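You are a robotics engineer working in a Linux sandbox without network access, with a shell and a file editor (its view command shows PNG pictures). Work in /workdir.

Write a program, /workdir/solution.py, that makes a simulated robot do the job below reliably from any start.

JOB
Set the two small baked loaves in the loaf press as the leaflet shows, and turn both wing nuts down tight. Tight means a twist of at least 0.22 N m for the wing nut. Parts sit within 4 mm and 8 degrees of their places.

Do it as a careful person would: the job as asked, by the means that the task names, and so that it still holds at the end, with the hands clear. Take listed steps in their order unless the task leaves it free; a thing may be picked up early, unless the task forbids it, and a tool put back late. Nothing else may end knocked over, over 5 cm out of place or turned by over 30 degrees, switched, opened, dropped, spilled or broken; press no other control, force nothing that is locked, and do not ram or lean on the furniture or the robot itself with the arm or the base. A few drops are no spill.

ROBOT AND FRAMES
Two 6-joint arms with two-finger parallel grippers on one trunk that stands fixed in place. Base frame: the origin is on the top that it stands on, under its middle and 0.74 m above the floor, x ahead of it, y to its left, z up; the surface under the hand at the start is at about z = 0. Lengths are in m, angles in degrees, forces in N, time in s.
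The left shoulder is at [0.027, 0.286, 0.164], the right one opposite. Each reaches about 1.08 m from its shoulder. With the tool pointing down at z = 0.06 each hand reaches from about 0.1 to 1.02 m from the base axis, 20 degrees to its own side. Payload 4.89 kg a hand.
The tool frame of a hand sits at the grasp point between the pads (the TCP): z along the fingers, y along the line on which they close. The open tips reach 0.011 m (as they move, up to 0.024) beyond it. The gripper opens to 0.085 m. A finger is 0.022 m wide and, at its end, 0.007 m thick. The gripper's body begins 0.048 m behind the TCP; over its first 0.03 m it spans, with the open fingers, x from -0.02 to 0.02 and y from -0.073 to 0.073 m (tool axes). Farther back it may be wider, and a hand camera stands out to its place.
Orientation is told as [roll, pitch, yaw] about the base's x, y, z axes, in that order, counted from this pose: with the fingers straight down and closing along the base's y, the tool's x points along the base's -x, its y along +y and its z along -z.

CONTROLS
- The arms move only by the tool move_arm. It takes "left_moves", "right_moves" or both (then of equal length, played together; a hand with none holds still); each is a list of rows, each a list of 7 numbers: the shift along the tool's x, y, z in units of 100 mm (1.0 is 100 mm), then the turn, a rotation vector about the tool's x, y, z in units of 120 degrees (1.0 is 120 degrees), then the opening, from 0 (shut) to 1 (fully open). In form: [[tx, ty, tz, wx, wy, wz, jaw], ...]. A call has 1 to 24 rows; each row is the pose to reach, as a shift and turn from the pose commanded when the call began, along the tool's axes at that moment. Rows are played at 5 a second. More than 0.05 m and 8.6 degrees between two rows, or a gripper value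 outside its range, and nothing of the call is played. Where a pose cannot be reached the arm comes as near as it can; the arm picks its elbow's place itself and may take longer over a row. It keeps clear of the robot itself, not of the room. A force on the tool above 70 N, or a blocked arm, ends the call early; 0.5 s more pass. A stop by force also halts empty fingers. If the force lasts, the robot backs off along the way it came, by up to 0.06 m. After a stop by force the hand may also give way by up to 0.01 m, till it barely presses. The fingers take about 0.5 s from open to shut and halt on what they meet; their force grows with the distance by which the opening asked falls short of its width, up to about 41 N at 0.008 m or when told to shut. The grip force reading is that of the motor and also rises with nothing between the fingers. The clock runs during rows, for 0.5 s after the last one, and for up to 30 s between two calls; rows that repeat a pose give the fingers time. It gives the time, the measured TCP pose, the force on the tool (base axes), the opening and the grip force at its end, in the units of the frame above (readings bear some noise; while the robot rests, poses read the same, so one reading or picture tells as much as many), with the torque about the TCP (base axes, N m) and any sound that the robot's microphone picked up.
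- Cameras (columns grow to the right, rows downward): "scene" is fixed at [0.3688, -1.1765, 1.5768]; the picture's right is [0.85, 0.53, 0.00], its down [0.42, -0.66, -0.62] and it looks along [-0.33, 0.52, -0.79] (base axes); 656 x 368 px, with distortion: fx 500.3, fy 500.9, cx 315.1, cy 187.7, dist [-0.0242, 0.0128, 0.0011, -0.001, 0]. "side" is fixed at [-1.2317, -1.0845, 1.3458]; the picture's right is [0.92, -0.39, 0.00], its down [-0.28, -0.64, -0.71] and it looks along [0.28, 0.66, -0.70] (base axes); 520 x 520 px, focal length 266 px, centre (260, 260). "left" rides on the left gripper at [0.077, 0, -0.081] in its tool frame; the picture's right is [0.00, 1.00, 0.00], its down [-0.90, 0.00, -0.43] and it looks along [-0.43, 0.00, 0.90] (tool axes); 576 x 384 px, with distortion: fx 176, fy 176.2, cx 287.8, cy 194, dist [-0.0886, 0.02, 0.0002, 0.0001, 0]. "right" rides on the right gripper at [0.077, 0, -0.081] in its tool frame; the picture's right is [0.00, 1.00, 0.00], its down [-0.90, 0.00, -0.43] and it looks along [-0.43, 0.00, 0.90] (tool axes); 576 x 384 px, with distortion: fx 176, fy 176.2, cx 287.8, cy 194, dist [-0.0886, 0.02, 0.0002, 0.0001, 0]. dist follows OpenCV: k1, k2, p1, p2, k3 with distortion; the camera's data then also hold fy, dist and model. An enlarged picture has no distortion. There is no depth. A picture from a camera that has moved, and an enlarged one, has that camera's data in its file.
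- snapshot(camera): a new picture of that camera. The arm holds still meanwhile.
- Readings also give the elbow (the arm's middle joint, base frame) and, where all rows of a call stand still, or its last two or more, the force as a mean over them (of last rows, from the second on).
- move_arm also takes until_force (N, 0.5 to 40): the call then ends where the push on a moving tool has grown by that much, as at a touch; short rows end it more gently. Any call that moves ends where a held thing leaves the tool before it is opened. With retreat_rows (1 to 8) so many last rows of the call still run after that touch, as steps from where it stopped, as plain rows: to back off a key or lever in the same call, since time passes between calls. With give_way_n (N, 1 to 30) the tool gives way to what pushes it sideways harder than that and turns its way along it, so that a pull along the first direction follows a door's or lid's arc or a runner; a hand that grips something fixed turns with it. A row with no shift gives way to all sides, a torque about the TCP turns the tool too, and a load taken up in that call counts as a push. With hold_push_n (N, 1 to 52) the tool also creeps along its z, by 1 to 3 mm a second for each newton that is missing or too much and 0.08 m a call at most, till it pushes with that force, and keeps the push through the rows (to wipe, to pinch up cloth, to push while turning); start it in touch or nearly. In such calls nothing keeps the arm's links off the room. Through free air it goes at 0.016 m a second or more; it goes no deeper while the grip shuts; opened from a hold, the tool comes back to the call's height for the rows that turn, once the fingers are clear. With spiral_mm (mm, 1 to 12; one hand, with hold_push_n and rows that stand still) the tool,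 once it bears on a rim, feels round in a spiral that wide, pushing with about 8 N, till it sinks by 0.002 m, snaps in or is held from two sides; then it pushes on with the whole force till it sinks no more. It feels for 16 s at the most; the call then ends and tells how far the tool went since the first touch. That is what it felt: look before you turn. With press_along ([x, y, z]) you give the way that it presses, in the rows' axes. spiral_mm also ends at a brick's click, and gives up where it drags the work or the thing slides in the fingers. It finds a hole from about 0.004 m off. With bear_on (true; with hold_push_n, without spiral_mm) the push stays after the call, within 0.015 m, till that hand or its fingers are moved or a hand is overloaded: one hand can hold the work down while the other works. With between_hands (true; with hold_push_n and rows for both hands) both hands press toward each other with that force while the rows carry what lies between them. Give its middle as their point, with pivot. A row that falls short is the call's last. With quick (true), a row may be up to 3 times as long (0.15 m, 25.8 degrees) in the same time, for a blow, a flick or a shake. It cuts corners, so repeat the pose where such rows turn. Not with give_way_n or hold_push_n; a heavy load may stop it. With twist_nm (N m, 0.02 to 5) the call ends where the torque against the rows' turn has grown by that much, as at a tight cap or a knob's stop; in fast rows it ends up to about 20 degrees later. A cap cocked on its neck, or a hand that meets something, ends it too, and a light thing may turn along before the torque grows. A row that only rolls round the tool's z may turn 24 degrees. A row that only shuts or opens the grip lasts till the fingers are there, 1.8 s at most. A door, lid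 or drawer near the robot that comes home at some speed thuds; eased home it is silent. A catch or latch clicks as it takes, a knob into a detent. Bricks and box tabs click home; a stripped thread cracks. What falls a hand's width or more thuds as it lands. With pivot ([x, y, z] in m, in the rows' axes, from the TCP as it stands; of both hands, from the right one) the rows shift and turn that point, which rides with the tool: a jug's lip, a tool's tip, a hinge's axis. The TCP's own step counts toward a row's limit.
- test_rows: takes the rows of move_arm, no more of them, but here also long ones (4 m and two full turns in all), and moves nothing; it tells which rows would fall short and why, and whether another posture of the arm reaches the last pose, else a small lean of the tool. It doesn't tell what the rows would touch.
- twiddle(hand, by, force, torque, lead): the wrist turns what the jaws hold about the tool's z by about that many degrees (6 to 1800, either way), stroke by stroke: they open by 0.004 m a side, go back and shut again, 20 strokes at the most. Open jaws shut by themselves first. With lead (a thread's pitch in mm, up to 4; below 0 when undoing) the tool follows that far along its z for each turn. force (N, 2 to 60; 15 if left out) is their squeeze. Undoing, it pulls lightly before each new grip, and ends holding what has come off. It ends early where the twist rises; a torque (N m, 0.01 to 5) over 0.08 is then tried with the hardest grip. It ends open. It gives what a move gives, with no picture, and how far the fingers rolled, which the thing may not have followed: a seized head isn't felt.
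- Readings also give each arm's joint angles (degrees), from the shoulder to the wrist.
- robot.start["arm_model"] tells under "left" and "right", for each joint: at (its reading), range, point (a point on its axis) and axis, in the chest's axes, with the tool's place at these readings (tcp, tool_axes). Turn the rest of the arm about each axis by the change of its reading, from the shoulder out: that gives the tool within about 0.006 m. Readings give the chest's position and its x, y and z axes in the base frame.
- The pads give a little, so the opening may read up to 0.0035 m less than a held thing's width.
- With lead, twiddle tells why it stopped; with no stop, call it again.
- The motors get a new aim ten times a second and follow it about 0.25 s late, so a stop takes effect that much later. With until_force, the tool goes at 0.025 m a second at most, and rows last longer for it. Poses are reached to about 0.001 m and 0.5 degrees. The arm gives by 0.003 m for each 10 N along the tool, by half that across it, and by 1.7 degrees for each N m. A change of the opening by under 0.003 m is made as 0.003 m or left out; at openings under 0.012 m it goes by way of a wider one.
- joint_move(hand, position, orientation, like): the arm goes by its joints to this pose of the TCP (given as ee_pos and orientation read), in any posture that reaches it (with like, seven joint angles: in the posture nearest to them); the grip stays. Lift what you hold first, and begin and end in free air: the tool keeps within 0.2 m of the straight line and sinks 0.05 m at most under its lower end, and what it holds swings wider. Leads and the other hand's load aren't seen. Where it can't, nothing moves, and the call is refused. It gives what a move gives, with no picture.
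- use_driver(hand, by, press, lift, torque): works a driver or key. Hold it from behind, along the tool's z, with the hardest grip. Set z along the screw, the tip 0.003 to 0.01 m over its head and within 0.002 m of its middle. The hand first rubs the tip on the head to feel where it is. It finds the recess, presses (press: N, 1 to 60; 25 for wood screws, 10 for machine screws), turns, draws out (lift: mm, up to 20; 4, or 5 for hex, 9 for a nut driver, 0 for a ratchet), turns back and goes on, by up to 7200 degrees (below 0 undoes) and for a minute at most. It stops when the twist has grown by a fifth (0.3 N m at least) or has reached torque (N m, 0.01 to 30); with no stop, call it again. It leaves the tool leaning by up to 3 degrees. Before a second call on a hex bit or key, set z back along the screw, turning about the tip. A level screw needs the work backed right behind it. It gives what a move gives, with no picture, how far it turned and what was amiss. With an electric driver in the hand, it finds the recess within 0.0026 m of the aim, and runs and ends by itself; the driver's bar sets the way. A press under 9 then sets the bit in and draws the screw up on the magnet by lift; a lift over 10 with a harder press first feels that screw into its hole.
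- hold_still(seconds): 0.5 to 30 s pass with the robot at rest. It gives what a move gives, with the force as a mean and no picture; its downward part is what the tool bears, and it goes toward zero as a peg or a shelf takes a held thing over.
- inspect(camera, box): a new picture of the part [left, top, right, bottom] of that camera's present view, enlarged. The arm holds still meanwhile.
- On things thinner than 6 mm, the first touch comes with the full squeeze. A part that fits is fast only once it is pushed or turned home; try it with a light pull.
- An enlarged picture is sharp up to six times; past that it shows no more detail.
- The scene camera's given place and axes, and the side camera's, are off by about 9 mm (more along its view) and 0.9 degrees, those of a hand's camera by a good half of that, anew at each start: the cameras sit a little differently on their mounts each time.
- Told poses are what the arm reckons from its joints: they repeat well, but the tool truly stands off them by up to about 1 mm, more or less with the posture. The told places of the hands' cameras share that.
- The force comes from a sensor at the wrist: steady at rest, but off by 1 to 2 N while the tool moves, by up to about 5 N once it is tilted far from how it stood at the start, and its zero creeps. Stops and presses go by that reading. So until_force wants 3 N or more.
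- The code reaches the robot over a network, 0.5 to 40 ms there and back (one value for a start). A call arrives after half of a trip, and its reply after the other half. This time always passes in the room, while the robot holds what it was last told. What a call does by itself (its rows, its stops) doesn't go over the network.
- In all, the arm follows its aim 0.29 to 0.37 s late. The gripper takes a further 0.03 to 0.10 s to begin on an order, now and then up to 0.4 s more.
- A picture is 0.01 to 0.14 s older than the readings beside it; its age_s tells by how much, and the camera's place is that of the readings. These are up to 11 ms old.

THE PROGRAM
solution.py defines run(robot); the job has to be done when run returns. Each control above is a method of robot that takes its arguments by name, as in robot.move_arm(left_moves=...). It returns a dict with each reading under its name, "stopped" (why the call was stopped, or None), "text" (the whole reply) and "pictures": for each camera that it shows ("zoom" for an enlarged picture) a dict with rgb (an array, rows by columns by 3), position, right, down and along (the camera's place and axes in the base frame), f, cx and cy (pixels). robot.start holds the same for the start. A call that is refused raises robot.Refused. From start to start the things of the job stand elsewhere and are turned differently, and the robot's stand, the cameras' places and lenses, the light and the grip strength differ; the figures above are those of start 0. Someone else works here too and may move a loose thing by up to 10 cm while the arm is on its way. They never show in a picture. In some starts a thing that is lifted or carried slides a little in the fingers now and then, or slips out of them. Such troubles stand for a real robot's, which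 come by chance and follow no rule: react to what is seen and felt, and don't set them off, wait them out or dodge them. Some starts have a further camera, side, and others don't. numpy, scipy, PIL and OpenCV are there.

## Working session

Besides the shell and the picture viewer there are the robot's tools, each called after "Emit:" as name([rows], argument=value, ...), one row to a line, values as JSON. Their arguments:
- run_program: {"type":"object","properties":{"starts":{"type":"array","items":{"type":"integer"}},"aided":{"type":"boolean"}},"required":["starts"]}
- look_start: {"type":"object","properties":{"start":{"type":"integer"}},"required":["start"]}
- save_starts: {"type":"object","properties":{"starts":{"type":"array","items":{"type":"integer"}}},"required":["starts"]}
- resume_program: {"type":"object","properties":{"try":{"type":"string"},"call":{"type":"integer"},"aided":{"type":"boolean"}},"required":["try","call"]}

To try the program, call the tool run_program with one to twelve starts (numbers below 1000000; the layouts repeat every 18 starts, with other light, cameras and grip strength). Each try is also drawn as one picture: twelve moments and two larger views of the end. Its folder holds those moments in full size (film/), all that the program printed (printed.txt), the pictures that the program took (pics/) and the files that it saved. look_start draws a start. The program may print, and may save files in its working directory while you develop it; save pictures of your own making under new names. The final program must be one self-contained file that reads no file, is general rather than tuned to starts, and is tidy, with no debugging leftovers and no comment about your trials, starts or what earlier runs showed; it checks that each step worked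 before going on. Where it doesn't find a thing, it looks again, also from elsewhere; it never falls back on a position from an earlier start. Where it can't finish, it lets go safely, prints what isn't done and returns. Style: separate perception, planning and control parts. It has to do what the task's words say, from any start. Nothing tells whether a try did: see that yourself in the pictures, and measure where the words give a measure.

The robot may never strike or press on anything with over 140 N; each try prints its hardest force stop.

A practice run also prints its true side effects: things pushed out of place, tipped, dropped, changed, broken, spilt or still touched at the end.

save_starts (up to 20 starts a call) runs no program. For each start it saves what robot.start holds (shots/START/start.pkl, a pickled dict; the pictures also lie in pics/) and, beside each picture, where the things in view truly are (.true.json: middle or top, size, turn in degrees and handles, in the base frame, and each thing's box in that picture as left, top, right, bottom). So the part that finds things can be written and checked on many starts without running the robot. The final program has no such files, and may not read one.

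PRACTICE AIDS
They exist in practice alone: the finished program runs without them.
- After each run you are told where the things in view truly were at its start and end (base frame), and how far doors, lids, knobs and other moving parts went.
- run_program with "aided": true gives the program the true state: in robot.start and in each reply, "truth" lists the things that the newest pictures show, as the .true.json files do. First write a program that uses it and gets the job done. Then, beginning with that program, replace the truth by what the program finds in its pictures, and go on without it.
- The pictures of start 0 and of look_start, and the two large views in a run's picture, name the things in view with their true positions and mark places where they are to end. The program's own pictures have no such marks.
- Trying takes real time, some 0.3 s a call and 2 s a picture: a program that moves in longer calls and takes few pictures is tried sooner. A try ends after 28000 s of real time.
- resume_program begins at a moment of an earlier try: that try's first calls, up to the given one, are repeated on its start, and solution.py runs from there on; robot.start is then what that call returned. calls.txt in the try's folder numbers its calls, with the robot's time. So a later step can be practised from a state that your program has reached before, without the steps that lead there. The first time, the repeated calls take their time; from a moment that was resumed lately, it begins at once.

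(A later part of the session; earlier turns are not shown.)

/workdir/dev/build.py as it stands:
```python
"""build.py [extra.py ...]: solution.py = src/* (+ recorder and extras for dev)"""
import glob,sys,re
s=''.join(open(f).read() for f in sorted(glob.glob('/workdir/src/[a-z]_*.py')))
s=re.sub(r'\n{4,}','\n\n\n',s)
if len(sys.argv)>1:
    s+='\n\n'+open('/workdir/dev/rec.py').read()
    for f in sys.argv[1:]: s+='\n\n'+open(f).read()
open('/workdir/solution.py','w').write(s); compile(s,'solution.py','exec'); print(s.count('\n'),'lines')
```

```bash
cd /workdir && python3 dev/build.py dev/trace.py && wc -l solution.py && cat dev/trace.py && cat src/d_kinds.py
```

```text
2438 lines
2438 solution.py
import time,sys,pickle,traceback
_R=[None]; _LOG=open('notes.txt','w')
def note(*a,loud=False):
    t=_R[0].last.get('t',0) if _R[0] else 0
    line=f"{t:5.0f} #{_R[0].n} "+' '.join(str(x) for x in a); _LOG.write(line+'\n'); _LOG.flush()
np.set_printoptions(precision=1,suppress=True,linewidth=200)
NAMES={'base':'base','bar':'bar','mould':'mould','plate':'plate','loaf':'baked loaf','spacer':'spacer','washer':'washer','wing nut':'nut'}
def true_err(kind,T):
    tr=[t for t in _R[0].truth if NAMES[kind.name] in t['name'] and 'leaflet' not in t['name']]
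    if not tr: return '-'
    m=transform(T,kind.middle); c=min(tr,key=lambda t:np.linalg.norm(m-t['centre']))
    tilt=angle(T[:3,2],EZ); tilt=min(tilt,180-tilt) if kind.flips else tilt
    return f"err{(m-c['centre'])*1e3} yaw{(heading(T[:3,0])-c['yaw']+90)%180-90 if kind.turns==2 else 0:.1f} tilt{tilt:.1f}/{c['tilt']}"
def wrap(cls,name,before=None,after=None):
    f=getattr(cls,name)
    def g(self,*a,**k):
        if before: before(self,*a,**k)
        r=f(self,*a,**k)
        if after: after(self,r,*a,**k)
        return r
    setattr(cls,name,g)
_FITS=open('fits.pkl','wb')
def _fitted(s,r,thing,views,guess,reach,hold):
    who=sys._getframe(2).f_code.co_name; v=views[0]
    pickle.dump(dict(n=_R[0].n-1,who=who,kind=thing.kind.name,guess=guess,pose=r.pose,score=r.score,seen=r.seen,reach=reach,hold=hold,cam=v.camera,tool=v.tool,f=v.f,centre=v.centre,green=v.green,nviews=len(views),things=[(t.kind.name,t.pose,t is thing) for t in s.known()],leaflet=s.leaflet,board=s.board),_FITS); _FITS.flush()
    if not(who=='_measure_hold' and reach>3*MM) and who!='<genexpr>': note('  fit',who,thing.kind.name,f'{r.score:.2f} seen{r.seen:.2f} d',difference(r.pose,guess)*np.r_[[1e3]*3,[57.3]*3],true_err(thing.kind,r.pose))
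wrap(Scene,'fitted',after=_fitted)
wrap(Handler,'pick',before=lambda s,t:note('PICK',t.thing.kind.name,t.hand,t.thing.middle*1e3,f'cost {t.grip.cost:.1f}+{t.pick.cost:.1f}+{t.place.cost:.1f} tilt {angle(t.pick.tool[:3,2],-EZ):.0f}/{angle(t.place.tool[:3,2],-EZ):.0f}','STAGE'*(t.seat.host is None)),
     after=lambda s,r,t:note('  held gap',round(s.arms.gap(s.hand)*1e3,1),'N',s.arms.squeeze(s.hand),'F',s.arms.force(s.hand)))
wrap(Handler,'_measure_hold',before=lambda s,v:setattr(s,'_b',s.mover.load.in_hand),after=lambda s,r,v:note('  in hand d',difference(s.mover.load.in_hand,s._b)*np.r_[[1e3]*3,[57.3]*3]))
wrap(Handler,'unload',before=lambda s:note('UNLOAD'))
_tl=top_likeness
def top_likeness(*a):
    r=_tl(*a); note(f'  likeness {r:.2f}'); return r
wrap(Mover,'feel',before=lambda s,h,*a:setattr(s,'_f',s.arms.force(h)),after=lambda s,r,h,T,*a:note('  feel',r,'left',(s.arms.pose(h)-T)[:3,3]*1e3,'dF',s.arms.force(h)-s._f))
wrap(Mover,'rehearses',after=lambda s,r,t:r or note('  rehearsal fails',t.thing.kind.name,t.hand,round(t.cost,1)))
wrap(Arms,'can_play',after=lambda s,r,h,p:r or note('  cannot play',_R[0].text[:150]))
wrap(Surveyor,'search',before=lambda s,t:note('SEARCH',t.kind.name,None if t.pose is None else t.middle*1e3),after=lambda s,r,t:note('  found',t.middle*1e3,true_err(t.kind,t.pose)))
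wrap(Surveyor,'refresh',before=lambda s:note('REFRESH'),after=lambda s,r:note('  lost',[t.kind.name for t in s.scene.things if t.lost]))
wrap(Surveyor,'survey',after=lambda s,r:note('SURVEYED',[t.kind.name for t in s.scene.things if t.lost],[(s.cameras[h].mount-s.cameras[h].told_mount)[:3,3]*1e3 for h in HANDS]))
wrap(Screwing,'_look',after=lambda s,r:note('  nut height',round(s.height*1e3,1),'yaw',round(s.yaw),true_err(NUT,s.nut.pose)))
wrap(Screwing,'_turn',after=lambda s,r,g,a,b,step,**k:step<20 and note('  turn',round(a),round(b),k or '',(r or '')[-30:],'tw',s.arms.torque(s.handler.hand)[2],'F',s.arms.force(s.handler.hand),'h',round(s.height*1e3,1),'gap',round(s.arms.gap(s.handler.hand)*1e3,1)))
_print=print
def print(*a):
    _print(*a)
    if a and not str(a[0]).startswith(' '): note('>>>',*a)
_run=run
def run(robot):
    t0=time.time(); _R[0]=robot=Recorder(robot)
    try: _run(robot)
    except Exception: traceback.print_exc(file=_LOG); _print(traceback.format_exc(limit=-1,chain=False)[-300:])
    note('END real',round(time.time()-t0))


def box_solid(length, width, bottom, top, x=0.0, y=0.0, radius=0.0):
    return Solid(shift(x * MM, y * MM, (bottom + top) / 2 * MM), MM * np.array([length, width, top - bottom]) / 2, radius * MM)


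def drum_solid(diameter, bottom, top, x=0.0):
    return box_solid(diameter, diameter, bottom, top, x, radius=diameter / 2)


@dataclass
class Rest:
    """A way in which a part can lie on a level floor."""
    tip: np.ndarray         # its turn from upright
    period: float           # the turn about the vertical that brings it to the same look
    usual: bool = True
    rolls: bool = False     # whether it may also have rolled about its own z
    raised: float = 0.0     # the height of a holder under it


@dataclass
class Kind:
    name: str
    count: int
    material: str
    shape: Shape
    solids: list
    rests: list
    turns: int              # how many turns about its z leave it looking the same
    least_score: float      # a right fit to a close view scores more than this
    flips: bool = False     # whether it is the same upside down
    yaw_step: float = 15.0  # how finely its turn has to be guessed before a fit
    walls: Shape = None     # what hides other things, if it is hollow
    teeters: float = 0.0    # a tilt from which it falls upright, for standing it up with a less steep hand

    def __post_init__(self):
        corners = self.shape.corners
        self.middle = (corners.min(0) + corners.max(0)) / 2
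        self.radius = np.linalg.norm(corners - self.middle, axis=1).max()
        self.skin = np.vstack([corners, self.shape.samples[:, :3]])
        flips = [np.eye(4), shift(z=2 * self.middle[2]) @ turn(EX, 180)][:1 + self.flips]
        self.symmetries = np.array([turn(EZ, 360 * k / self.turns) @ flip for flip in flips for k in range(self.turns)])

    @property
    def is_round(self):
        return self.turns > 2

    @property
    def landings(self):
        """The ways in which it may be let go on a level floor."""
        return [rest for rest in self.rests if rest.usual and not rest.raised] + [Rest(turn(EX, self.teeters), 360)] * (self.teeters > 0)

    def landed(self, T):
        """The pose in which it comes to rest when it is let go on a level floor."""
        if not 5 < angle(T[:3, 2], EZ) < self.teeters + 10:
            return T
        points = transform(T, self.skin)
        pivot = points[points[:, 2].argmin()]
        return shift(*pivot) @ aligning(T[:3, 2], EZ) @ shift(*-pivot) @ T

    def lying(self, rest, yaw):
        """Its pose in a rest with its middle at the origin."""
        return turn(EZ, yaw) @ rest.tip @ shift(*-self.middle)


UPRIGHT = np.eye(4)
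BASE = Kind("base", 1, "blue", base_shape(),
            [box_solid(290, 100, 0, 22)] + [drum_solid(*size, x) for x in (-STUD_X, STUD_X)
                                            for size in ((15, 18, SHOULDER_Z), (8, SHOULDER_Z, STUD_TOP_Z))],
            [Rest(UPRIGHT, 180)], turns=2, least_score=0.38, yaw_step=3)
BAR = Kind("bar", 1, "wood", bar_shape(), [box_solid(284, 32, 0, 14)],
           [Rest(UPRIGHT, 180), Rest(turn(EX, 90), 180, usual=False)], turns=2, least_score=0.55, flips=True, yaw_step=2)
MOULD = Kind("mould", 2, "grey", mould_shape(),
             [box_solid(91.5, 2.5, 0, 54, y=y) for y in (-27.5, 27.5)]
             + [box_solid(2.5, 57.5, 0, 54, x=x) for x in (-44.5, 44.5)] + [box_solid(91.5, 57.5, 0, 3)],
             [Rest(UPRIGHT, 180), Rest(turn(EX, 90), 360, usual=False), Rest(turn(EY, 90), 360, usual=False),
              Rest(turn(EX, 180), 180, usual=False)], turns=2, least_score=0.38, yaw_step=7.5, walls=mould_walls())
PLATE = Kind("plate", 2, "grey", plate_shape(), [box_solid(83, 49, 0, 8), drum_solid(16, 8, 29)],
             [Rest(UPRIGHT, 180), Rest(turn(EX, 131), 360, usual=False), Rest(turn(EY, 149), 360, usual=False)],
             turns=2, least_score=0.4, yaw_step=7.5)
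LOAF = Kind("loaf", 2, "crust", Shape(3 * MM).add_solid(block(81, 47, 0, 40, inset=5.5), 5.5 * MM, creases=False),
            [box_solid(82, 48, 0, 40, radius=5)],
            [Rest(UPRIGHT, 180), Rest(turn(EX, 90), 180, usual=False), Rest(turn(EY, 90), 180, usual=False)],
            turns=2, least_score=0.33, flips=True, yaw_step=7.5)
SPACER = Kind("spacer", 2, "wood", tube_shape(32, 17.3, 30, 2.5 * MM), [drum_solid(32, 0, 30)],
              [Rest(UPRIGHT, 0), Rest(turn(EX, 90), 180, rolls=True)], turns=24, least_score=0.5, flips=True, yaw_step=22.5)
WASHER = Kind("washer", 2, "grey", tube_shape(24, 8.8, 4, 2 * MM), [drum_solid(24, 0, 4)],
              [Rest(UPRIGHT, 0, raised=8 * MM), Rest(UPRIGHT, 0)], turns=24, least_score=0.5, flips=True)
NUT = Kind("wing nut", 2, "grey", nut_shape(), [drum_solid(17, 0, 12), box_solid(42, 3.7, 4, 21)],
           [Rest(UPRIGHT, 180), Rest(turn(EX, 90), 360, rolls=True), Rest(turn(EX, 124), 360, usual=False)],
           turns=2, least_score=0.52, yaw_step=20, teeters=26)
KINDS = (BASE, BAR, MOULD, PLATE, LOAF, SPACER, WASHER, NUT)

BOARD_SHAPE = Shape(12 * MM).add_solid(block(680, 310, 0, 12, inset=1), 1 * MM, creases=False)
BOARD_SOLID = box_solid(680, 310, 0, 12)
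PEG_SOLID = drum_solid(13, 12, 25)
LEAFLET_SHAPE = Shape(12 * MM).add_solid(block(420, 326, -0.5, 0.5, y=163), creases=False)
LEAFLET_SOLID = box_solid(424, 332, -150, 4, y=163)
LEAFLET_BEHIND_BOARD = shift(y=0.164) @ turn(EX, 54)


@dataclass(eq=False)
class Thing:
    kind: Kind
    pose: np.ndarray = None  # where it is, or was last seen
    lost: bool = False
    placed: bool = False

    @property
    def middle(self):
        return transform(self.pose, self.kind.middle)

    def resting_belief(self):
        """How far a closer look may correct the pose of the part where it rests."""
        upright, lying = abs(self.pose[2, 2]) > 0.9995, abs(self.pose[2, 2]) < 0.03
        if upright or lying:
            return resting_belief(self.pose, True, lying and any(rest.rolls for rest in self.kind.rests), 3 * MM)
        return belief([3 * MM, 3 * MM, 0.4 * MM], [1.5, 1.5, 5])

    def solids(self, margin=0.0):
        return [solid.at(self.pose, margin) for solid in self.kind.solids]
```

Emit:
run_program(starts=[54,55,56,57,60,62,63,64,65,66,67,68], aided=true)

```text
start 54: the program ran to its end; ended at 1324 s after 933 calls; force stops 0; side effects: none; picture: runs/017_start54/film.png
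truly, at the start (base frame, m): press base middle [0.202, 0.012, 0.078], turned -99.0 degrees; press bar middle [0.397, 0.045, 0.019], turned -90.0 degrees; press mould middle [0.463, 0.392, 0.038], turned -85.0 degrees; small baked loaf middle [0.38, -0.195, 0.032], turned -87.0 degrees; pressing plate middle [0.461, -0.141, 0.027], turned -105.0 degrees; wooden spacer middle [0.215, 0.211, 0.027], turned 89.0 degrees; black washer middle [0.47, 0.185, 0.022], turned -90.0 degrees; press mould middle [0.401, 0.278, 0.039], turned 160.0 degrees; small baked loaf middle [0.272, -0.256, 0.032], turned 41.0 degrees; pressing plate middle [0.441, -0.301, 0.025], turned -53.0 degrees; wooden spacer middle [0.237, 0.354, 0.027], turned 123.0 degrees; black washer middle [0.47, 0.13, 0.022], turned -90.0 degrees; wing nut middle [0.47, 0.065, 0.023], turned -90.0 degrees; wing nut middle [0.439, 0.044, 0.02], turned -88.0 degrees; loaf press leaflet middle [0.626, 0.037, 0.133], turned -90.0 degrees; green board middle [0.365, 0.045, 0.013], turned -90.0 degrees
truly, at the end (base frame, m): press base middle [0.25, 0.012, 0.08], turned -90.0 degrees; press bar middle [0.251, 0.012, 0.119], turned 90.0 degrees; press mould middle [0.249, 0.064, 0.057], turned 90.0 degrees; small baked loaf middle [0.251, 0.063, 0.054], turned -90.0 degrees; pressing plate middle [0.25, -0.039, 0.088], turned -90.0 degrees; wooden spacer middle [0.249, 0.063, 0.097], turned 68.0 degrees; black washer middle [0.25, 0.137, 0.128], turned -112.0 degrees; press mould middle [0.25, -0.039, 0.057], turned 90.0 degrees; small baked loaf middle [0.252, -0.04, 0.054], turned 89.0 degrees; pressing plate middle [0.249, 0.064, 0.088], turned 90.0 degrees; wooden spacer middle [0.25, -0.039, 0.097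], turned 180.0 degrees; black washer middle [0.25, -0.112, 0.128], turned -138.0 degrees; wing nut middle [0.249, 0.137, 0.141], turned -169.0 degrees; wing nut middle [0.25, -0.113, 0.141], turned 70.0 degrees
Setback: a mould is not where it was.
Setback: a mould is not where it was.
Setback: a mould is not where it was.
Setback: a wing nut is not yet tight.
Setback: a wing nut is not yet tight.
The loaves are in the press, and both wing nuts are tight.

start 55: the program ran to its end; ended at 1336 s after 965 calls; force stops 0; side effects: none; picture: runs/017_start55/film.png
truly, at the start (base frame, m): press base middle [0.218, 0.041, 0.078], turned -178.0 degrees; press bar middle [0.397, 0.045, 0.019], turned -90.0 degrees; press mould middle [0.49, 0.323, 0.039], turned -78.0 degrees; small baked loaf middle [0.373, -0.275, 0.032], turned -38.0 degrees; pressing plate middle [0.473, -0.11, 0.027], turned -90.0 degrees; wooden spacer middle [0.309, 0.405, 0.015], turned -107.0 degrees; black washer middle [0.47, 0.185, 0.022], turned -90.0 degrees; press mould middle [0.382, 0.362, 0.039], turned 86.0 degrees; small baked loaf middle [0.182, -0.108, 0.02], turned 94.0 degrees; pressing plate middle [0.492, -0.262, 0.027], turned 144.0 degrees; wooden spacer middle [0.193, 0.347, 0.015], turned 116.0 degrees; black washer middle [0.47, 0.13, 0.022], turned -90.0 degrees; wing nut middle [0.334, -0.165, 0.021], turned 89.0 degrees; wing nut middle [0.378, -0.175, 0.021], turned 34.0 degrees; loaf press leaflet middle [0.625, 0.045, 0.133], turned -90.0 degrees; green board middle [0.365, 0.045, 0.013], turned -90.0 degrees
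truly, at the end (base frame, m): press base middle [0.271, 0.047, 0.08], turned 97.0 degrees; press bar middle [0.272, 0.047, 0.119], turned -83.0 degrees; press mould middle [0.266, 0.098, 0.057], turned -83.0 degrees; small baked loaf middle [0.278, -0.005, 0.054], turned 96.0 degrees; pressing plate middle [0.267, 0.097, 0.088], turned -83.0 degrees; wooden spacer middle [0.268, 0.097, 0.097], turned 177.0 degrees; black washer middle [0.256, 0.171, 0.128], turned -99.0 degrees; press mould middle [0.278, -0.004, 0.057], turned -83.0 degrees; small baked loaf middle [0.264, 0.099, 0.054], turned 97.0 degrees; pressing plate middle [0.278, -0.005, 0.088], turned -83.0 degrees; wooden spacer middle [0.278, -0.006, 0.097], turned 121.0 degrees; black washer middle [0.287, -0.076, 0.128], turned -131.0 degrees; wing nut middle [0.287, -0.077, 0.141], turned -86.0 degrees; wing nut middle [0.256, 0.171, 0.141], turned -73.0 degrees
Setback: a mould is not where it was.
Setback: a mould does not go into its place.
Setback: a bar is not between the fingers.
Setback: a wing nut does not come down on its washer.
Setback: a wing nut is not yet tight.
Setback: a wing nut is not yet tight.
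The loaves are in the press, and both wing nuts are tight.

start 56: the program ran to its end; ended at 1325 s after 907 calls; force stops 0; side effects: none; picture: runs/017_start56/film.png
truly, at the start (base frame, m): press base middle [0.245, 0.095, 0.08], turned -90.0 degrees; press bar middle [0.347, 0.095, 0.019], turned -90.0 degrees; press mould middle [0.415, 0.34, 0.039], turned -92.0 degrees; small baked loaf middle [0.33, -0.268, 0.027], turned 136.0 degrees; pressing plate middle [0.423, -0.06, 0.027], turned -90.0 degrees; wooden spacer middle [0.256, 0.296, 0.027], turned -90.0 degrees; black washer middle [0.42, 0.235, 0.022], turned -90.0 degrees; press mould middle [0.32, 0.34, 0.039], turned -88.0 degrees; small baked loaf middle [0.131, -0.025, 0.02], turned 85.0 degrees; pressing plate middle [0.457, -0.204, 0.027], turned 70.0 degrees; wooden spacer middle [0.161, 0.299, 0.027], turned -81.0 degrees; black washer middle [0.42, 0.18, 0.022], turned -90.0 degrees; wing nut middle [0.346, -0.089, 0.021], turned 97.0 degrees; wing nut middle [0.418, 0.08, 0.021], turned -35.0 degrees; loaf press leaflet middle [0.575, 0.095, 0.133], turned -90.0 degrees; green board middle [0.315, 0.095, 0.013], turned -90.0 degrees
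truly, at the end (base frame, m): press base middle [0.244, 0.092, 0.08], turned -89.0 degrees; press bar middle [0.243, 0.092, 0.119], turned -90.0 degrees; press mould middle [0.243, 0.04, 0.057], turned 91.0 degrees; small baked loaf middle [0.244, 0.042, 0.054], turned -89.0 degrees; pressing plate middle [0.244, 0.143, 0.089], turned -89.0 degrees; wooden spacer middle [0.244, 0.144, 0.097], turned -141.0 degrees; black washer middle [0.243, 0.217, 0.128], turned -103.0 degrees; press mould middle [0.244, 0.144, 0.057], turned 91.0 degrees; small baked loaf middle [0.243, 0.143, 0.054], turned 90.0 degrees; pressing plate middle [0.243, 0.04, 0.089], turned 90.0 degrees; black washer middle [0.245, -0.032, 0.128], turned -102.0 degrees; wing nut middle [0.245, -0.033, 0.141], turned -82.0 degrees; wing nut middle [0.242, 0.217, 0.141], turned -143.0 degrees
Setback: a plate is not where it was.
Setback: a wing nut is not between the fingers.
Setback: a wing nut is not between the fingers.
The loaves are in the press, and both wing nuts are tight.

start 57: the program ran to its end; ended at 1233 s after 841 calls; force stops 0; side effects: none; picture: runs/017_start57/film.png
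truly, at the start (base frame, m): press base middle [0.192, 0.018, 0.077], turned -80.0 degrees; press bar middle [0.397, 0.045, 0.019], turned -90.0 degrees; press mould middle [0.477, 0.372, 0.039], turned -2.0 degrees; small baked loaf middle [0.38, -0.195, 0.032], turned -87.0 degrees; pressing plate middle [0.473, -0.11, 0.027], turned -90.0 degrees; wooden spacer middle [0.192, 0.235, 0.015], turned -66.0 degrees; black washer middle [0.47, 0.185, 0.022], turned -90.0 degrees; press mould middle [0.425, 0.281, 0.039], turned 15.0 degrees; small baked loaf middle [0.198, -0.184, 0.029], turned -158.0 degrees; pressing plate middle [0.453, -0.309, 0.024], turned -117.0 degrees; wooden spacer middle [0.18, 0.354, 0.015], turned -85.0 degrees; black washer middle [0.47, 0.13, 0.022], turned -90.0 degrees; wing nut middle [0.449, 0.063, 0.021], turned 104.0 degrees; wing nut middle [0.493, -0.038, 0.021], turned 137.0 degrees; loaf press leaflet middle [0.625, 0.045, 0.133], turned -90.0 degrees; green board middle [0.365, 0.045, 0.013], turned -90.0 degrees
truly, at the end (base frame, m): press base middle [0.248, 0.038, 0.08], turned -91.0 degrees; press bar middle [0.249, 0.037, 0.119], turned -91.0 degrees; press mould middle [0.249, 0.09, 0.057], turned -91.0 degrees; small baked loaf middle [0.245, -0.013, 0.054], turned -92.0 degrees; pressing plate middle [0.247, -0.014, 0.089], turned -91.0 degrees; black washer middle [0.251, 0.162, 0.128], turned -101.0 degrees; press mould middle [0.247, -0.014, 0.057], turned -91.0 degrees; small baked loaf middle [0.248, 0.092, 0.054], turned -91.0 degrees; pressing plate middle [0.25, 0.089, 0.088], turned -91.0 degrees; black washer middle [0.246, -0.087, 0.128], turned -133.0 degrees; wing nut middle [0.25, 0.163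, 0.141], turned -154.0 degrees; wing nut middle [0.246, -0.087, 0.141], turned 97.0 degrees
Setback: a spacer is not seen in its place.
Setback: a wing nut is not yet tight.
The loaves are in the press, and both wing nuts are tight.

start 60: the program ran to its end; ended at 1316 s after 967 calls; force stops 0; side effects: none; picture: runs/017_start60/film.png
truly, at the start (base frame, m): press base middle [0.295, 0.045, 0.08], turned -90.0 degrees; press bar middle [0.397, 0.045, 0.019], turned -90.0 degrees; press mould middle [0.47, 0.332, 0.039], turned 147.0 degrees; small baked loaf middle [0.38, -0.195, 0.032], turned -87.0 degrees; pressing plate middle [0.473, -0.11, 0.027], turned -90.0 degrees; wooden spacer middle [0.191, 0.239, 0.02], turned 174.0 degrees; black washer middle [0.47, 0.185, 0.022], turned -90.0 degrees; press mould middle [0.34, 0.332, 0.039], turned 142.0 degrees; small baked loaf middle [0.241, -0.162, 0.032], turned -149.0 degrees; pressing plate middle [0.541, -0.252, 0.023], turned -40.0 degrees; wooden spacer middle [0.172, 0.323, 0.015], turned -92.0 degrees; black washer middle [0.47, 0.13, 0.022], turned -90.0 degrees; wing nut middle [0.458, 0.045, 0.02], turned 28.0 degrees; wing nut middle [0.336, 0.244, 0.02], turned 164.0 degrees; loaf press leaflet middle [0.625, 0.045, 0.133], turned -90.0 degrees; green board middle [0.365, 0.045, 0.013], turned -90.0 degrees
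truly, at the end (base frame, m): press base middle [0.294, 0.044, 0.08], turned -90.0 degrees; press bar middle [0.294, 0.044, 0.119], turned -90.0 degrees; press mould middle [0.294, -0.009, 0.057], turned 90.0 degrees; small baked loaf middle [0.295, -0.011, 0.054], turned -91.0 degrees; pressing plate middle [0.295, -0.01, 0.088], turned -90.0 degrees; wooden spacer middle [0.296, 0.094, 0.097], turned -143.0 degrees; black washer middle [0.294, 0.168, 0.128], turned -107.0 degrees; press mould middle [0.294, 0.095, 0.057], turned 90.0 degrees; small baked loaf middle [0.294, 0.094, 0.054], turned -90.0 degrees; pressing plate middle [0.296, 0.095, 0.088], turned 89.0 degrees; black washer middle [0.294, -0.081, 0.128], turned -119.0 degrees; wing nut middle [0.294, -0.081, 0.141], turned -177.0 degrees; wing nut middle [0.294, 0.169, 0.141], turned -152.0 degrees
Setback: a mould is not where it was.
Setback: a wing nut is not yet tight.
Setback: a wing nut is not yet tight.
Setback: a wing nut is not yet tight.
Setback: a wing nut is not yet tight.
The loaves are in the press, and both wing nuts are tight.

start 62: the program ran to its end; ended at 665 s after 577 calls; force stops 0; side effects: pr loaf1 broken; picture: runs/017_start62/film.png
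truly, at the start (base frame, m): press base middle [0.187, -0.057, 0.077], turned -113.0 degrees; press bar middle [0.397, -0.055, 0.019], turned -90.0 degrees; press mould middle [0.483, 0.228, 0.039], turned 90.0 degrees; small baked loaf middle [0.38, -0.295, 0.032], turned -87.0 degrees; pressing plate middle [0.473, -0.21, 0.027], turned -90.0 degrees; wooden spacer middle [0.178, 0.294, 0.015], turned 53.0 degrees; black washer middle [0.47, 0.085, 0.022], turned -90.0 degrees; press mould middle [0.37, 0.19, 0.039], turned -88.0 degrees; small baked loaf middle [0.25, -0.368, 0.032], turned 66.0 degrees; pressing plate middle [0.497, -0.363, 0.027], turned 52.0 degrees; wooden spacer middle [0.242, 0.209, 0.027], turned 123.0 degrees; black washer middle [0.47, 0.03, 0.022], turned -90.0 degrees; wing nut middle [0.47, -0.035, 0.023], turned -90.0 degrees; wing nut middle [0.473, -0.093, 0.021], turned 82.0 degrees; loaf press leaflet middle [0.625, -0.055, 0.133], turned -90.0 degrees; green board middle [0.365, -0.055, 0.013], turned -90.0 degrees
truly, at the end (base frame, m): press base middle [0.245, -0.056, 0.08], turned -92.0 degrees; press bar middle [0.397, -0.055, 0.019], turned -90.0 degrees; press mould middle [0.247, -0.003, 0.057], turned 88.0 degrees; small baked loaf middle [0.245, -0.105, 0.054], turned 89.0 degrees; pressing plate middle [0.473, -0.21, 0.027], turned -90.0 degrees; wooden spacer middle [0.178, 0.294, 0.015], turned 53.0 degrees; black washer middle [0.47, 0.085, 0.022], turned -90.0 degrees; press mould middle [0.243, -0.106, 0.057], turned -92.0 degrees; small baked loaf middle [0.25, -0.368, 0.032], turned 67.0 degrees; pressing plate middle [0.497, -0.363, 0.027], turned 52.0 degrees; wooden spacer middle [0.242, 0.209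, 0.027], turned 123.0 degrees; black washer middle [0.47, 0.03, 0.022], turned -90.0 degrees; wing nut middle [0.47, -0.035, 0.023], turned -90.0 degrees; wing nut middle [0.473, -0.091, 0.02], turned 83.0 degrees
Setback: a base is not between the fingers.
Setback: a mould does not go into its place.
Setback: no hand can take a mould where it lies.
Setback: no hand can take a mould where it lies.
Setback: a loaf is not between the fingers.
Setback: a loaf is not between the fingers.
Setback: no hand can take a loaf where it lies.
Setback: no hand can take a loaf where it lies.
Setback: no hand can take a loaf where it lies.
Setback: no hand can take a loaf where it lies.
Setback: no hand can take a loaf where it lies.
Setback: no hand can take a loaf where it lies.
Setback: no hand can take a loaf where it lies.
Setback: no hand can take a loaf where it lies.
Setback: no hand can take a loaf where it lies.
Setback: no hand can take a loaf where it lies.
Setback: no hand can take a loaf where it lies.
Setback: no hand can take a loaf where it lies.
Setback: no hand can take a loaf where it lies.
Setback: no hand can take a loaf where it lies.
Setback: no hand can take a loaf where it lies.
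Not done, because no hand can take a loaf where it lies: the loaves, the pressing plates, the spacers, the bar, the washers, the wing nuts, tightening the wing nuts.

start 63: the program ran to its end; ended at 1302 s after 921 calls; force stops 0; side effects: none; picture: runs/017_start63/film.png
truly, at the start (base frame, m): press base middle [0.295, 0.045, 0.08], turned -90.0 degrees; press bar middle [0.397, 0.045, 0.019], turned -90.0 degrees; press mould middle [0.466, 0.357, 0.039], turned 66.0 degrees; small baked loaf middle [0.399, -0.228, 0.032], turned 80.0 degrees; pressing plate middle [0.47, -0.093, 0.027], turned 84.0 degrees; wooden spacer middle [0.218, 0.373, 0.027], turned 93.0 degrees; black washer middle [0.47, 0.185, 0.022], turned -90.0 degrees; press mould middle [0.339, 0.34, 0.039], turned -143.0 degrees; small baked loaf middle [0.18, -0.071, 0.02], turned 83.0 degrees; pressing plate middle [0.526, -0.253, 0.025], turned 13.0 degrees; wooden spacer middle [0.168, 0.274, 0.015], turned -102.0 degrees; black washer middle [0.47, 0.13, 0.022], turned -90.0 degrees; wing nut middle [0.47, 0.065, 0.023], turned -90.0 degrees; wing nut middle [0.464, 0.009, 0.021], turned 85.0 degrees; loaf press leaflet middle [0.629, 0.036, 0.133], turned -90.0 degrees; green board middle [0.365, 0.045, 0.013], turned -90.0 degrees
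truly, at the end (base frame, m): press base middle [0.294, 0.045, 0.08], turned -90.0 degrees; press bar middle [0.294, 0.045, 0.119], turned -90.0 degrees; press mould middle [0.294, 0.096, 0.057], turned -90.0 degrees; small baked loaf middle [0.295, -0.007, 0.054], turned 91.0 degrees; pressing plate middle [0.295, -0.009, 0.088], turned 90.0 degrees; wooden spacer middle [0.296, 0.095, 0.097], turned -98.0 degrees; black washer middle [0.295, 0.17, 0.128], turned -113.0 degrees; press mould middle [0.294, -0.008, 0.057], turned 90.0 degrees; small baked loaf middle [0.295, 0.095, 0.054], turned 90.0 degrees; pressing plate middle [0.296, 0.095, 0.089], turned 90.0 degrees; black washer middle [0.293, -0.08, 0.128], turned -113.0 degrees; wing nut middle [0.294, 0.17, 0.141], turned -168.0 degrees; wing nut middle [0.293, -0.08, 0.141], turned 76.0 degrees
Setback: a plate is not between the fingers.
Setback: no hand can take a plate where it lies.
Setback: no hand can take a plate where it lies.
Setback: a wing nut is not yet tight.
Setback: a wing nut is not yet tight.
Setback: a wing nut is not yet tight.
The loaves are in the press, and both wing nuts are tight.

start 64: the program ran to its end; ended at 1417 s after 962 calls; force stops 0; side effects: none; picture: runs/017_start64/film.png
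truly, at the start (base frame, m): press base middle [0.295, 0.045, 0.08], turned -90.0 degrees; press bar middle [0.397, 0.045, 0.019], turned -90.0 degrees; press mould middle [0.505, 0.373, 0.039], turned 114.0 degrees; small baked loaf middle [0.373, -0.257, 0.032], turned 84.0 degrees; pressing plate middle [0.473, -0.11, 0.027], turned -90.0 degrees; wooden spacer middle [0.212, 0.367, 0.027], turned 84.0 degrees; black washer middle [0.47, 0.185, 0.022], turned -90.0 degrees; press mould middle [0.366, 0.316, 0.039], turned -139.0 degrees; small baked loaf middle [0.214, -0.165, 0.032], turned -63.0 degrees; pressing plate middle [0.498, -0.246, 0.027], turned -128.0 degrees; wooden spacer middle [0.233, 0.308, 0.027], turned 159.0 degrees; black washer middle [0.47, 0.13, 0.022], turned -90.0 degrees; wing nut middle [0.459, 0.047, 0.021], turned 163.0 degrees; wing nut middle [0.454, -0.011, 0.021], turned -168.0 degrees; loaf press leaflet middle [0.625, 0.045, 0.133], turned -90.0 degrees; green board middle [0.365, 0.045, 0.013], turned -90.0 degrees
truly, at the end (base frame, m): press base middle [0.293, 0.042, 0.08], turned -90.0 degrees; press bar middle [0.293, 0.042, 0.119], turned -90.0 degrees; press mould middle [0.294, -0.01, 0.057], turned -90.0 degrees; small baked loaf middle [0.296, -0.012, 0.054], turned 90.0 degrees; pressing plate middle [0.295, 0.094, 0.089], turned -90.0 degrees; wooden spacer middle [0.295, -0.012, 0.097], turned 158.0 degrees; black washer middle [0.293, 0.167, 0.128], turned -95.0 degrees; press mould middle [0.294, 0.094, 0.057], turned 90.0 degrees; small baked loaf middle [0.295, 0.096, 0.054], turned -90.0 degrees; pressing plate middle [0.295, -0.011, 0.088], turned -90.0 degrees; wooden spacer middle [0.296,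 0.094, 0.097], turned 37.0 degrees; black washer middle [0.294, -0.082, 0.128], turned -123.0 degrees; wing nut middle [0.293, 0.167, 0.141], turned -152.0 degrees; wing nut middle [0.293, -0.083, 0.141], turned 87.0 degrees
Setback: a mould is not between the fingers.
Setback: a mould is not where it was.
Setback: a wing nut is not where it was.
Setback: a wing nut is not yet tight.
Setback: a wing nut is not yet tight.
The loaves are in the press, and both wing nuts are tight.

start 65: the program ran to its end; ended at 1273 s after 883 calls; force stops 0; side effects: none; picture: runs/017_start65/film.png
truly, at the start (base frame, m): press base middle [0.245, 0.095, 0.08], turned -90.0 degrees; press bar middle [0.347, 0.095, 0.019], turned -90.0 degrees; press mould middle [0.426, 0.385, 0.039], turned -143.0 degrees; small baked loaf middle [0.334, -0.179, 0.032], turned 59.0 degrees; pressing plate middle [0.423, -0.06, 0.027], turned -90.0 degrees; wooden spacer middle [0.192, 0.277, 0.027], turned -43.0 degrees; black washer middle [0.42, 0.235, 0.022], turned -90.0 degrees; press mould middle [0.301, 0.377, 0.039], turned -71.0 degrees; small baked loaf middle [0.246, -0.111, 0.032], turned 74.0 degrees; pressing plate middle [0.454, -0.199, 0.027], turned 104.0 degrees; wooden spacer middle [0.187, 0.382, 0.027], turned -30.0 degrees; black washer middle [0.42, 0.18, 0.022], turned -90.0 degrees; wing nut middle [0.405, 0.015, 0.021], turned 30.0 degrees; wing nut middle [0.358, 0.286, 0.021], turned -114.0 degrees; loaf press leaflet middle [0.578, 0.101, 0.133], turned -89.0 degrees
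truly, at the end (base frame, m): press base middle [0.242, 0.094, 0.08], turned -90.0 degrees; press bar middle [0.242, 0.093, 0.119], turned -90.0 degrees; press mould middle [0.242, 0.145, 0.057], turned 90.0 degrees; small baked loaf middle [0.242, 0.146, 0.054], turned 90.0 degrees; pressing plate middle [0.242, 0.146, 0.088], turned -90.0 degrees; wooden spacer middle [0.243, 0.146, 0.097], turned 43.0 degrees; black washer middle [0.242, 0.218, 0.128], turned -102.0 degrees; press mould middle [0.242, 0.043, 0.057], turned 90.0 degrees; small baked loaf middle [0.242, 0.044, 0.054], turned 90.0 degrees; pressing plate middle [0.243, 0.042, 0.088], turned -90.0 degrees; wooden spacer middle [0.243, 0.041, 0.097], turned -9.0 degrees; black washer middle [0.243, -0.031, 0.128], turned -113.0 degrees; wing nut middle [0.242, -0.031, 0.141], turned -80.0 degrees; wing nut middle [0.242, 0.219, 0.141], turned -136.0 degrees
Setback: a loaf is not where it was.
Setback: a wing nut is not between the fingers.
Setback: a wing nut is not yet tight.
Setback: a wing nut is not yet tight.
The loaves are in the press, and both wing nuts are tight.

start 66: the program ran to its end; ended at 629 s after 561 calls; force stops 0; side effects: pr loaf0 broken; picture: runs/017_start66/film.png
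truly, at the start (base frame, m): press base middle [0.192, -0.024, 0.078], turned 75.0 degrees; press bar middle [0.397, 0.045, 0.019], turned -90.0 degrees; press mould middle [0.494, 0.353, 0.039], turned -128.0 degrees; small baked loaf middle [0.416, -0.207, 0.032], turned -179.0 degrees; pressing plate middle [0.473, -0.11, 0.027], turned -90.0 degrees; wooden spacer middle [0.225, 0.335, 0.027], turned -25.0 degrees; black washer middle [0.47, 0.185, 0.022], turned -90.0 degrees; press mould middle [0.362, 0.272, 0.039], turned -55.0 degrees; small baked loaf middle [0.291, -0.282, 0.032], turned -67.0 degrees; pressing plate middle [0.531, -0.259, 0.024], turned -177.0 degrees; wooden spacer middle [0.249, 0.188, 0.027], turned 133.0 degrees; black washer middle [0.47, 0.13, 0.022], turned -90.0 degrees; wing nut middle [0.489, 0.083, 0.021], turned 8.0 degrees; wing nut middle [0.492, 0.025, 0.021], turned 49.0 degrees; loaf press leaflet middle [0.625, 0.045, 0.133], turned -90.0 degrees; green board middle [0.365, 0.045, 0.013], turned -90.0 degrees
truly, at the end (base frame, m): press base middle [0.251, -0.025, 0.08], turned 90.0 degrees; press bar middle [0.397, 0.045, 0.019], turned -90.0 degrees; press mould middle [0.251, -0.077, 0.057], turned 90.0 degrees; small baked loaf middle [0.416, -0.207, 0.032], turned -179.0 degrees; pressing plate middle [0.473, -0.11, 0.027], turned -90.0 degrees; wooden spacer middle [0.225, 0.335, 0.027], turned -25.0 degrees; black washer middle [0.47, 0.185, 0.022], turned -90.0 degrees; press mould middle [0.25, 0.027, 0.057], turned -90.0 degrees; small baked loaf middle [0.295, -0.241, 0.032], turned -32.0 degrees; pressing plate middle [0.531, -0.259, 0.024], turned -177.0 degrees; wooden spacer middle [0.249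, 0.188, 0.027], turned 133.0 degrees; black washer middle [0.47, 0.13, 0.022], turned -90.0 degrees; wing nut middle [0.487, 0.082, 0.02], turned 8.0 degrees; wing nut middle [0.49, 0.023, 0.02], turned 49.0 degrees
Setback: a base is not between the fingers.
Setback: a mould is not between the fingers.
Setback: a mould is not where it was.
Setback: a loaf is not between the fingers.
Setback: a loaf is not between the fingers.
Setback: a loaf is not between the fingers.
Setback: no hand can take a loaf where it lies.
Setback: no hand can take a loaf where it lies.
Setback: no hand can take a loaf where it lies.
Setback: no hand can take a loaf where it lies.
Setback: no hand can take a loaf where it lies.
Setback: no hand can take a loaf where it lies.
Setback: no hand can take a loaf where it lies.
Setback: no hand can take a loaf where it lies.
Setback: no hand can take a loaf where it lies.
Setback: no hand can take a loaf where it lies.
Setback: no hand can take a loaf where it lies.
Setback: no hand can take a loaf where it lies.
Setback: no hand can take a loaf where it lies.
Setback: no hand can take a loaf where it lies.
Setback: no hand can take a loaf where it lies.
Not done, because no hand can take a loaf where it lies: the loaves, the pressing plates, the spacers, the bar, the washers, the wing nuts, tightening the wing nuts.

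start 67: the program ran to its end; ended at 1301 s after 888 calls; force stops 0; side effects: none; picture: runs/017_start67/film.png
truly, at the start (base frame, m): press base middle [0.182, 0.025, 0.077], turned -62.0 degrees; press bar middle [0.397, 0.045, 0.019], turned -90.0 degrees; press mould middle [0.478, 0.398, 0.036], turned -8.0 degrees; small baked loaf middle [0.379, -0.215, 0.032], turned -49.0 degrees; pressing plate middle [0.473, -0.11, 0.027], turned -90.0 degrees; wooden spacer middle [0.232, 0.222, 0.027], turned 140.0 degrees; black washer middle [0.47, 0.185, 0.022], turned -90.0 degrees; press mould middle [0.37, 0.29, 0.039], turned -88.0 degrees; small baked loaf middle [0.248, -0.21, 0.032], turned -34.0 degrees; pressing plate middle [0.473, -0.225, 0.027], turned -90.0 degrees; wooden spacer middle [0.171, 0.302, 0.015], turned 97.0 degrees; black washer middle [0.47, 0.13, 0.022], turned -90.0 degrees; wing nut middle [0.35, 0.216, 0.02], turned -2.0 degrees; wing nut middle [0.471, 0.064, 0.02], turned 91.0 degrees; loaf press leaflet middle [0.625, 0.045, 0.133], turned -90.0 degrees; green board middle [0.365, 0.045, 0.013], turned -90.0 degrees
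truly, at the end (base frame, m): press base middle [0.25, 0.027, 0.08], turned -90.0 degrees; press bar middle [0.251, 0.027, 0.119], turned -90.0 degrees; press mould middle [0.251, -0.025, 0.057], turned -90.0 degrees; small baked loaf middle [0.251, -0.026, 0.054], turned 89.0 degrees; pressing plate middle [0.252, 0.077, 0.088], turned -91.0 degrees; wooden spacer middle [0.252, 0.076, 0.097], turned 112.0 degrees; black washer middle [0.251, 0.151, 0.128], turned -106.0 degrees; press mould middle [0.251, 0.078, 0.057], turned -90.0 degrees; small baked loaf middle [0.252, 0.079, 0.054], turned 90.0 degrees; pressing plate middle [0.252, -0.026, 0.088], turned -90.0 degrees; wooden spacer middle [0.253, -0.026, 0.097], turned 8.0 degrees; black washer middle [0.25, -0.097, 0.128], turned -129.0 degrees; wing nut middle [0.25, 0.152, 0.141], turned -149.0 degrees; wing nut middle [0.25, -0.098, 0.141], turned -178.0 degrees
Setback: a plate does not go into its place.
Setback: a wing nut is not seen in its place.
Setback: a wing nut is not yet tight.
The loaves are in the press, and both wing nuts are tight.

start 68: the program ran to its end; ended at 464 s after 393 calls; force stops 0; side effects: none; picture: runs/017_start68/film.png
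truly, at the start (base frame, m): press base middle [0.191, -0.112, 0.08], turned -96.0 degrees; press bar middle [0.347, -0.005, 0.019], turned -90.0 degrees; press mould middle [0.415, 0.313, 0.039], turned 125.0 degrees; small baked loaf middle [0.33, -0.245, 0.032], turned -87.0 degrees; pressing plate middle [0.423, -0.16, 0.027], turned -90.0 degrees; wooden spacer middle [0.193, 0.181, 0.027], turned 111.0 degrees; black washer middle [0.42, 0.135, 0.022], turned -90.0 degrees; press mould middle [0.317, 0.274, 0.039], turned 93.0 degrees; small baked loaf middle [0.237, -0.339, 0.032], turned -20.0 degrees; pressing plate middle [0.403, -0.368, 0.023], turned -56.0 degrees; wooden spacer middle [0.239, 0.313, 0.027], turned 8.0 degrees; black washer middle [0.42, 0.08, 0.022], turned -90.0 degrees; wing nut middle [0.276, 0.106, 0.021], turned -112.0 degrees; wing nut middle [0.302, -0.163, 0.021], turned -100.0 degrees; loaf press leaflet middle [0.58, -0.031, 0.133], turned -90.0 degrees; green board middle [0.315, -0.005, 0.013], turned -90.0 degrees
truly, at the end (base frame, m): press base middle [0.191, -0.112, 0.08], turned -96.0 degrees; press bar middle [0.347, -0.005, 0.019], turned -90.0 degrees; press mould middle [0.197, -0.061, 0.057], turned 84.0 degrees; small baked loaf middle [0.187, -0.164, 0.054], turned -97.0 degrees; pressing plate middle [0.423, -0.16, 0.027], turned -90.0 degrees; wooden spacer middle [0.193, 0.181, 0.027], turned 111.0 degrees; black washer middle [0.42, 0.135, 0.022], turned -90.0 degrees; press mould middle [0.186, -0.163, 0.057], turned 84.0 degrees; small baked loaf middle [0.237, -0.339, 0.032], turned -20.0 degrees; pressing plate middle [0.403, -0.368, 0.023], turned -56.0 degrees; wooden spacer middle [0.239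, 0.313, 0.027], turned 8.0 degrees; black washer middle [0.42, 0.08, 0.022], turned -90.0 degrees; wing nut middle [0.275, 0.103, 0.02], turned -112.0 degrees; wing nut middle [0.301, -0.166, 0.02], turned -100.0 degrees
Setback: no hand can take a loaf where it lies.
Setback: no hand can take a loaf where it lies.
Setback: no hand can take a loaf where it lies.
Setback: no hand can take a loaf where it lies.
Setback: no hand can take a loaf where it lies.
Setback: no hand can take a loaf where it lies.
Setback: no hand can take a loaf where it lies.
Setback: no hand can take a loaf where it lies.
Setback: no hand can take a loaf where it lies.
Setback: no hand can take a loaf where it lies.
Setback: no hand can take a loaf where it lies.
Setback: no hand can take a loaf where it lies.
Setback: no hand can take a loaf where it lies.
Setback: no hand can take a loaf where it lies.
Setback: no hand can take a loaf where it lies.
Setback: no hand can take a loaf where it lies.
Setback: no hand can take a loaf where it lies.
Not done, because no hand can take a loaf where it lies: the loaves, the pressing plates, the spacers, the bar, the washers, the wing nuts, tightening the wing nuts.
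```

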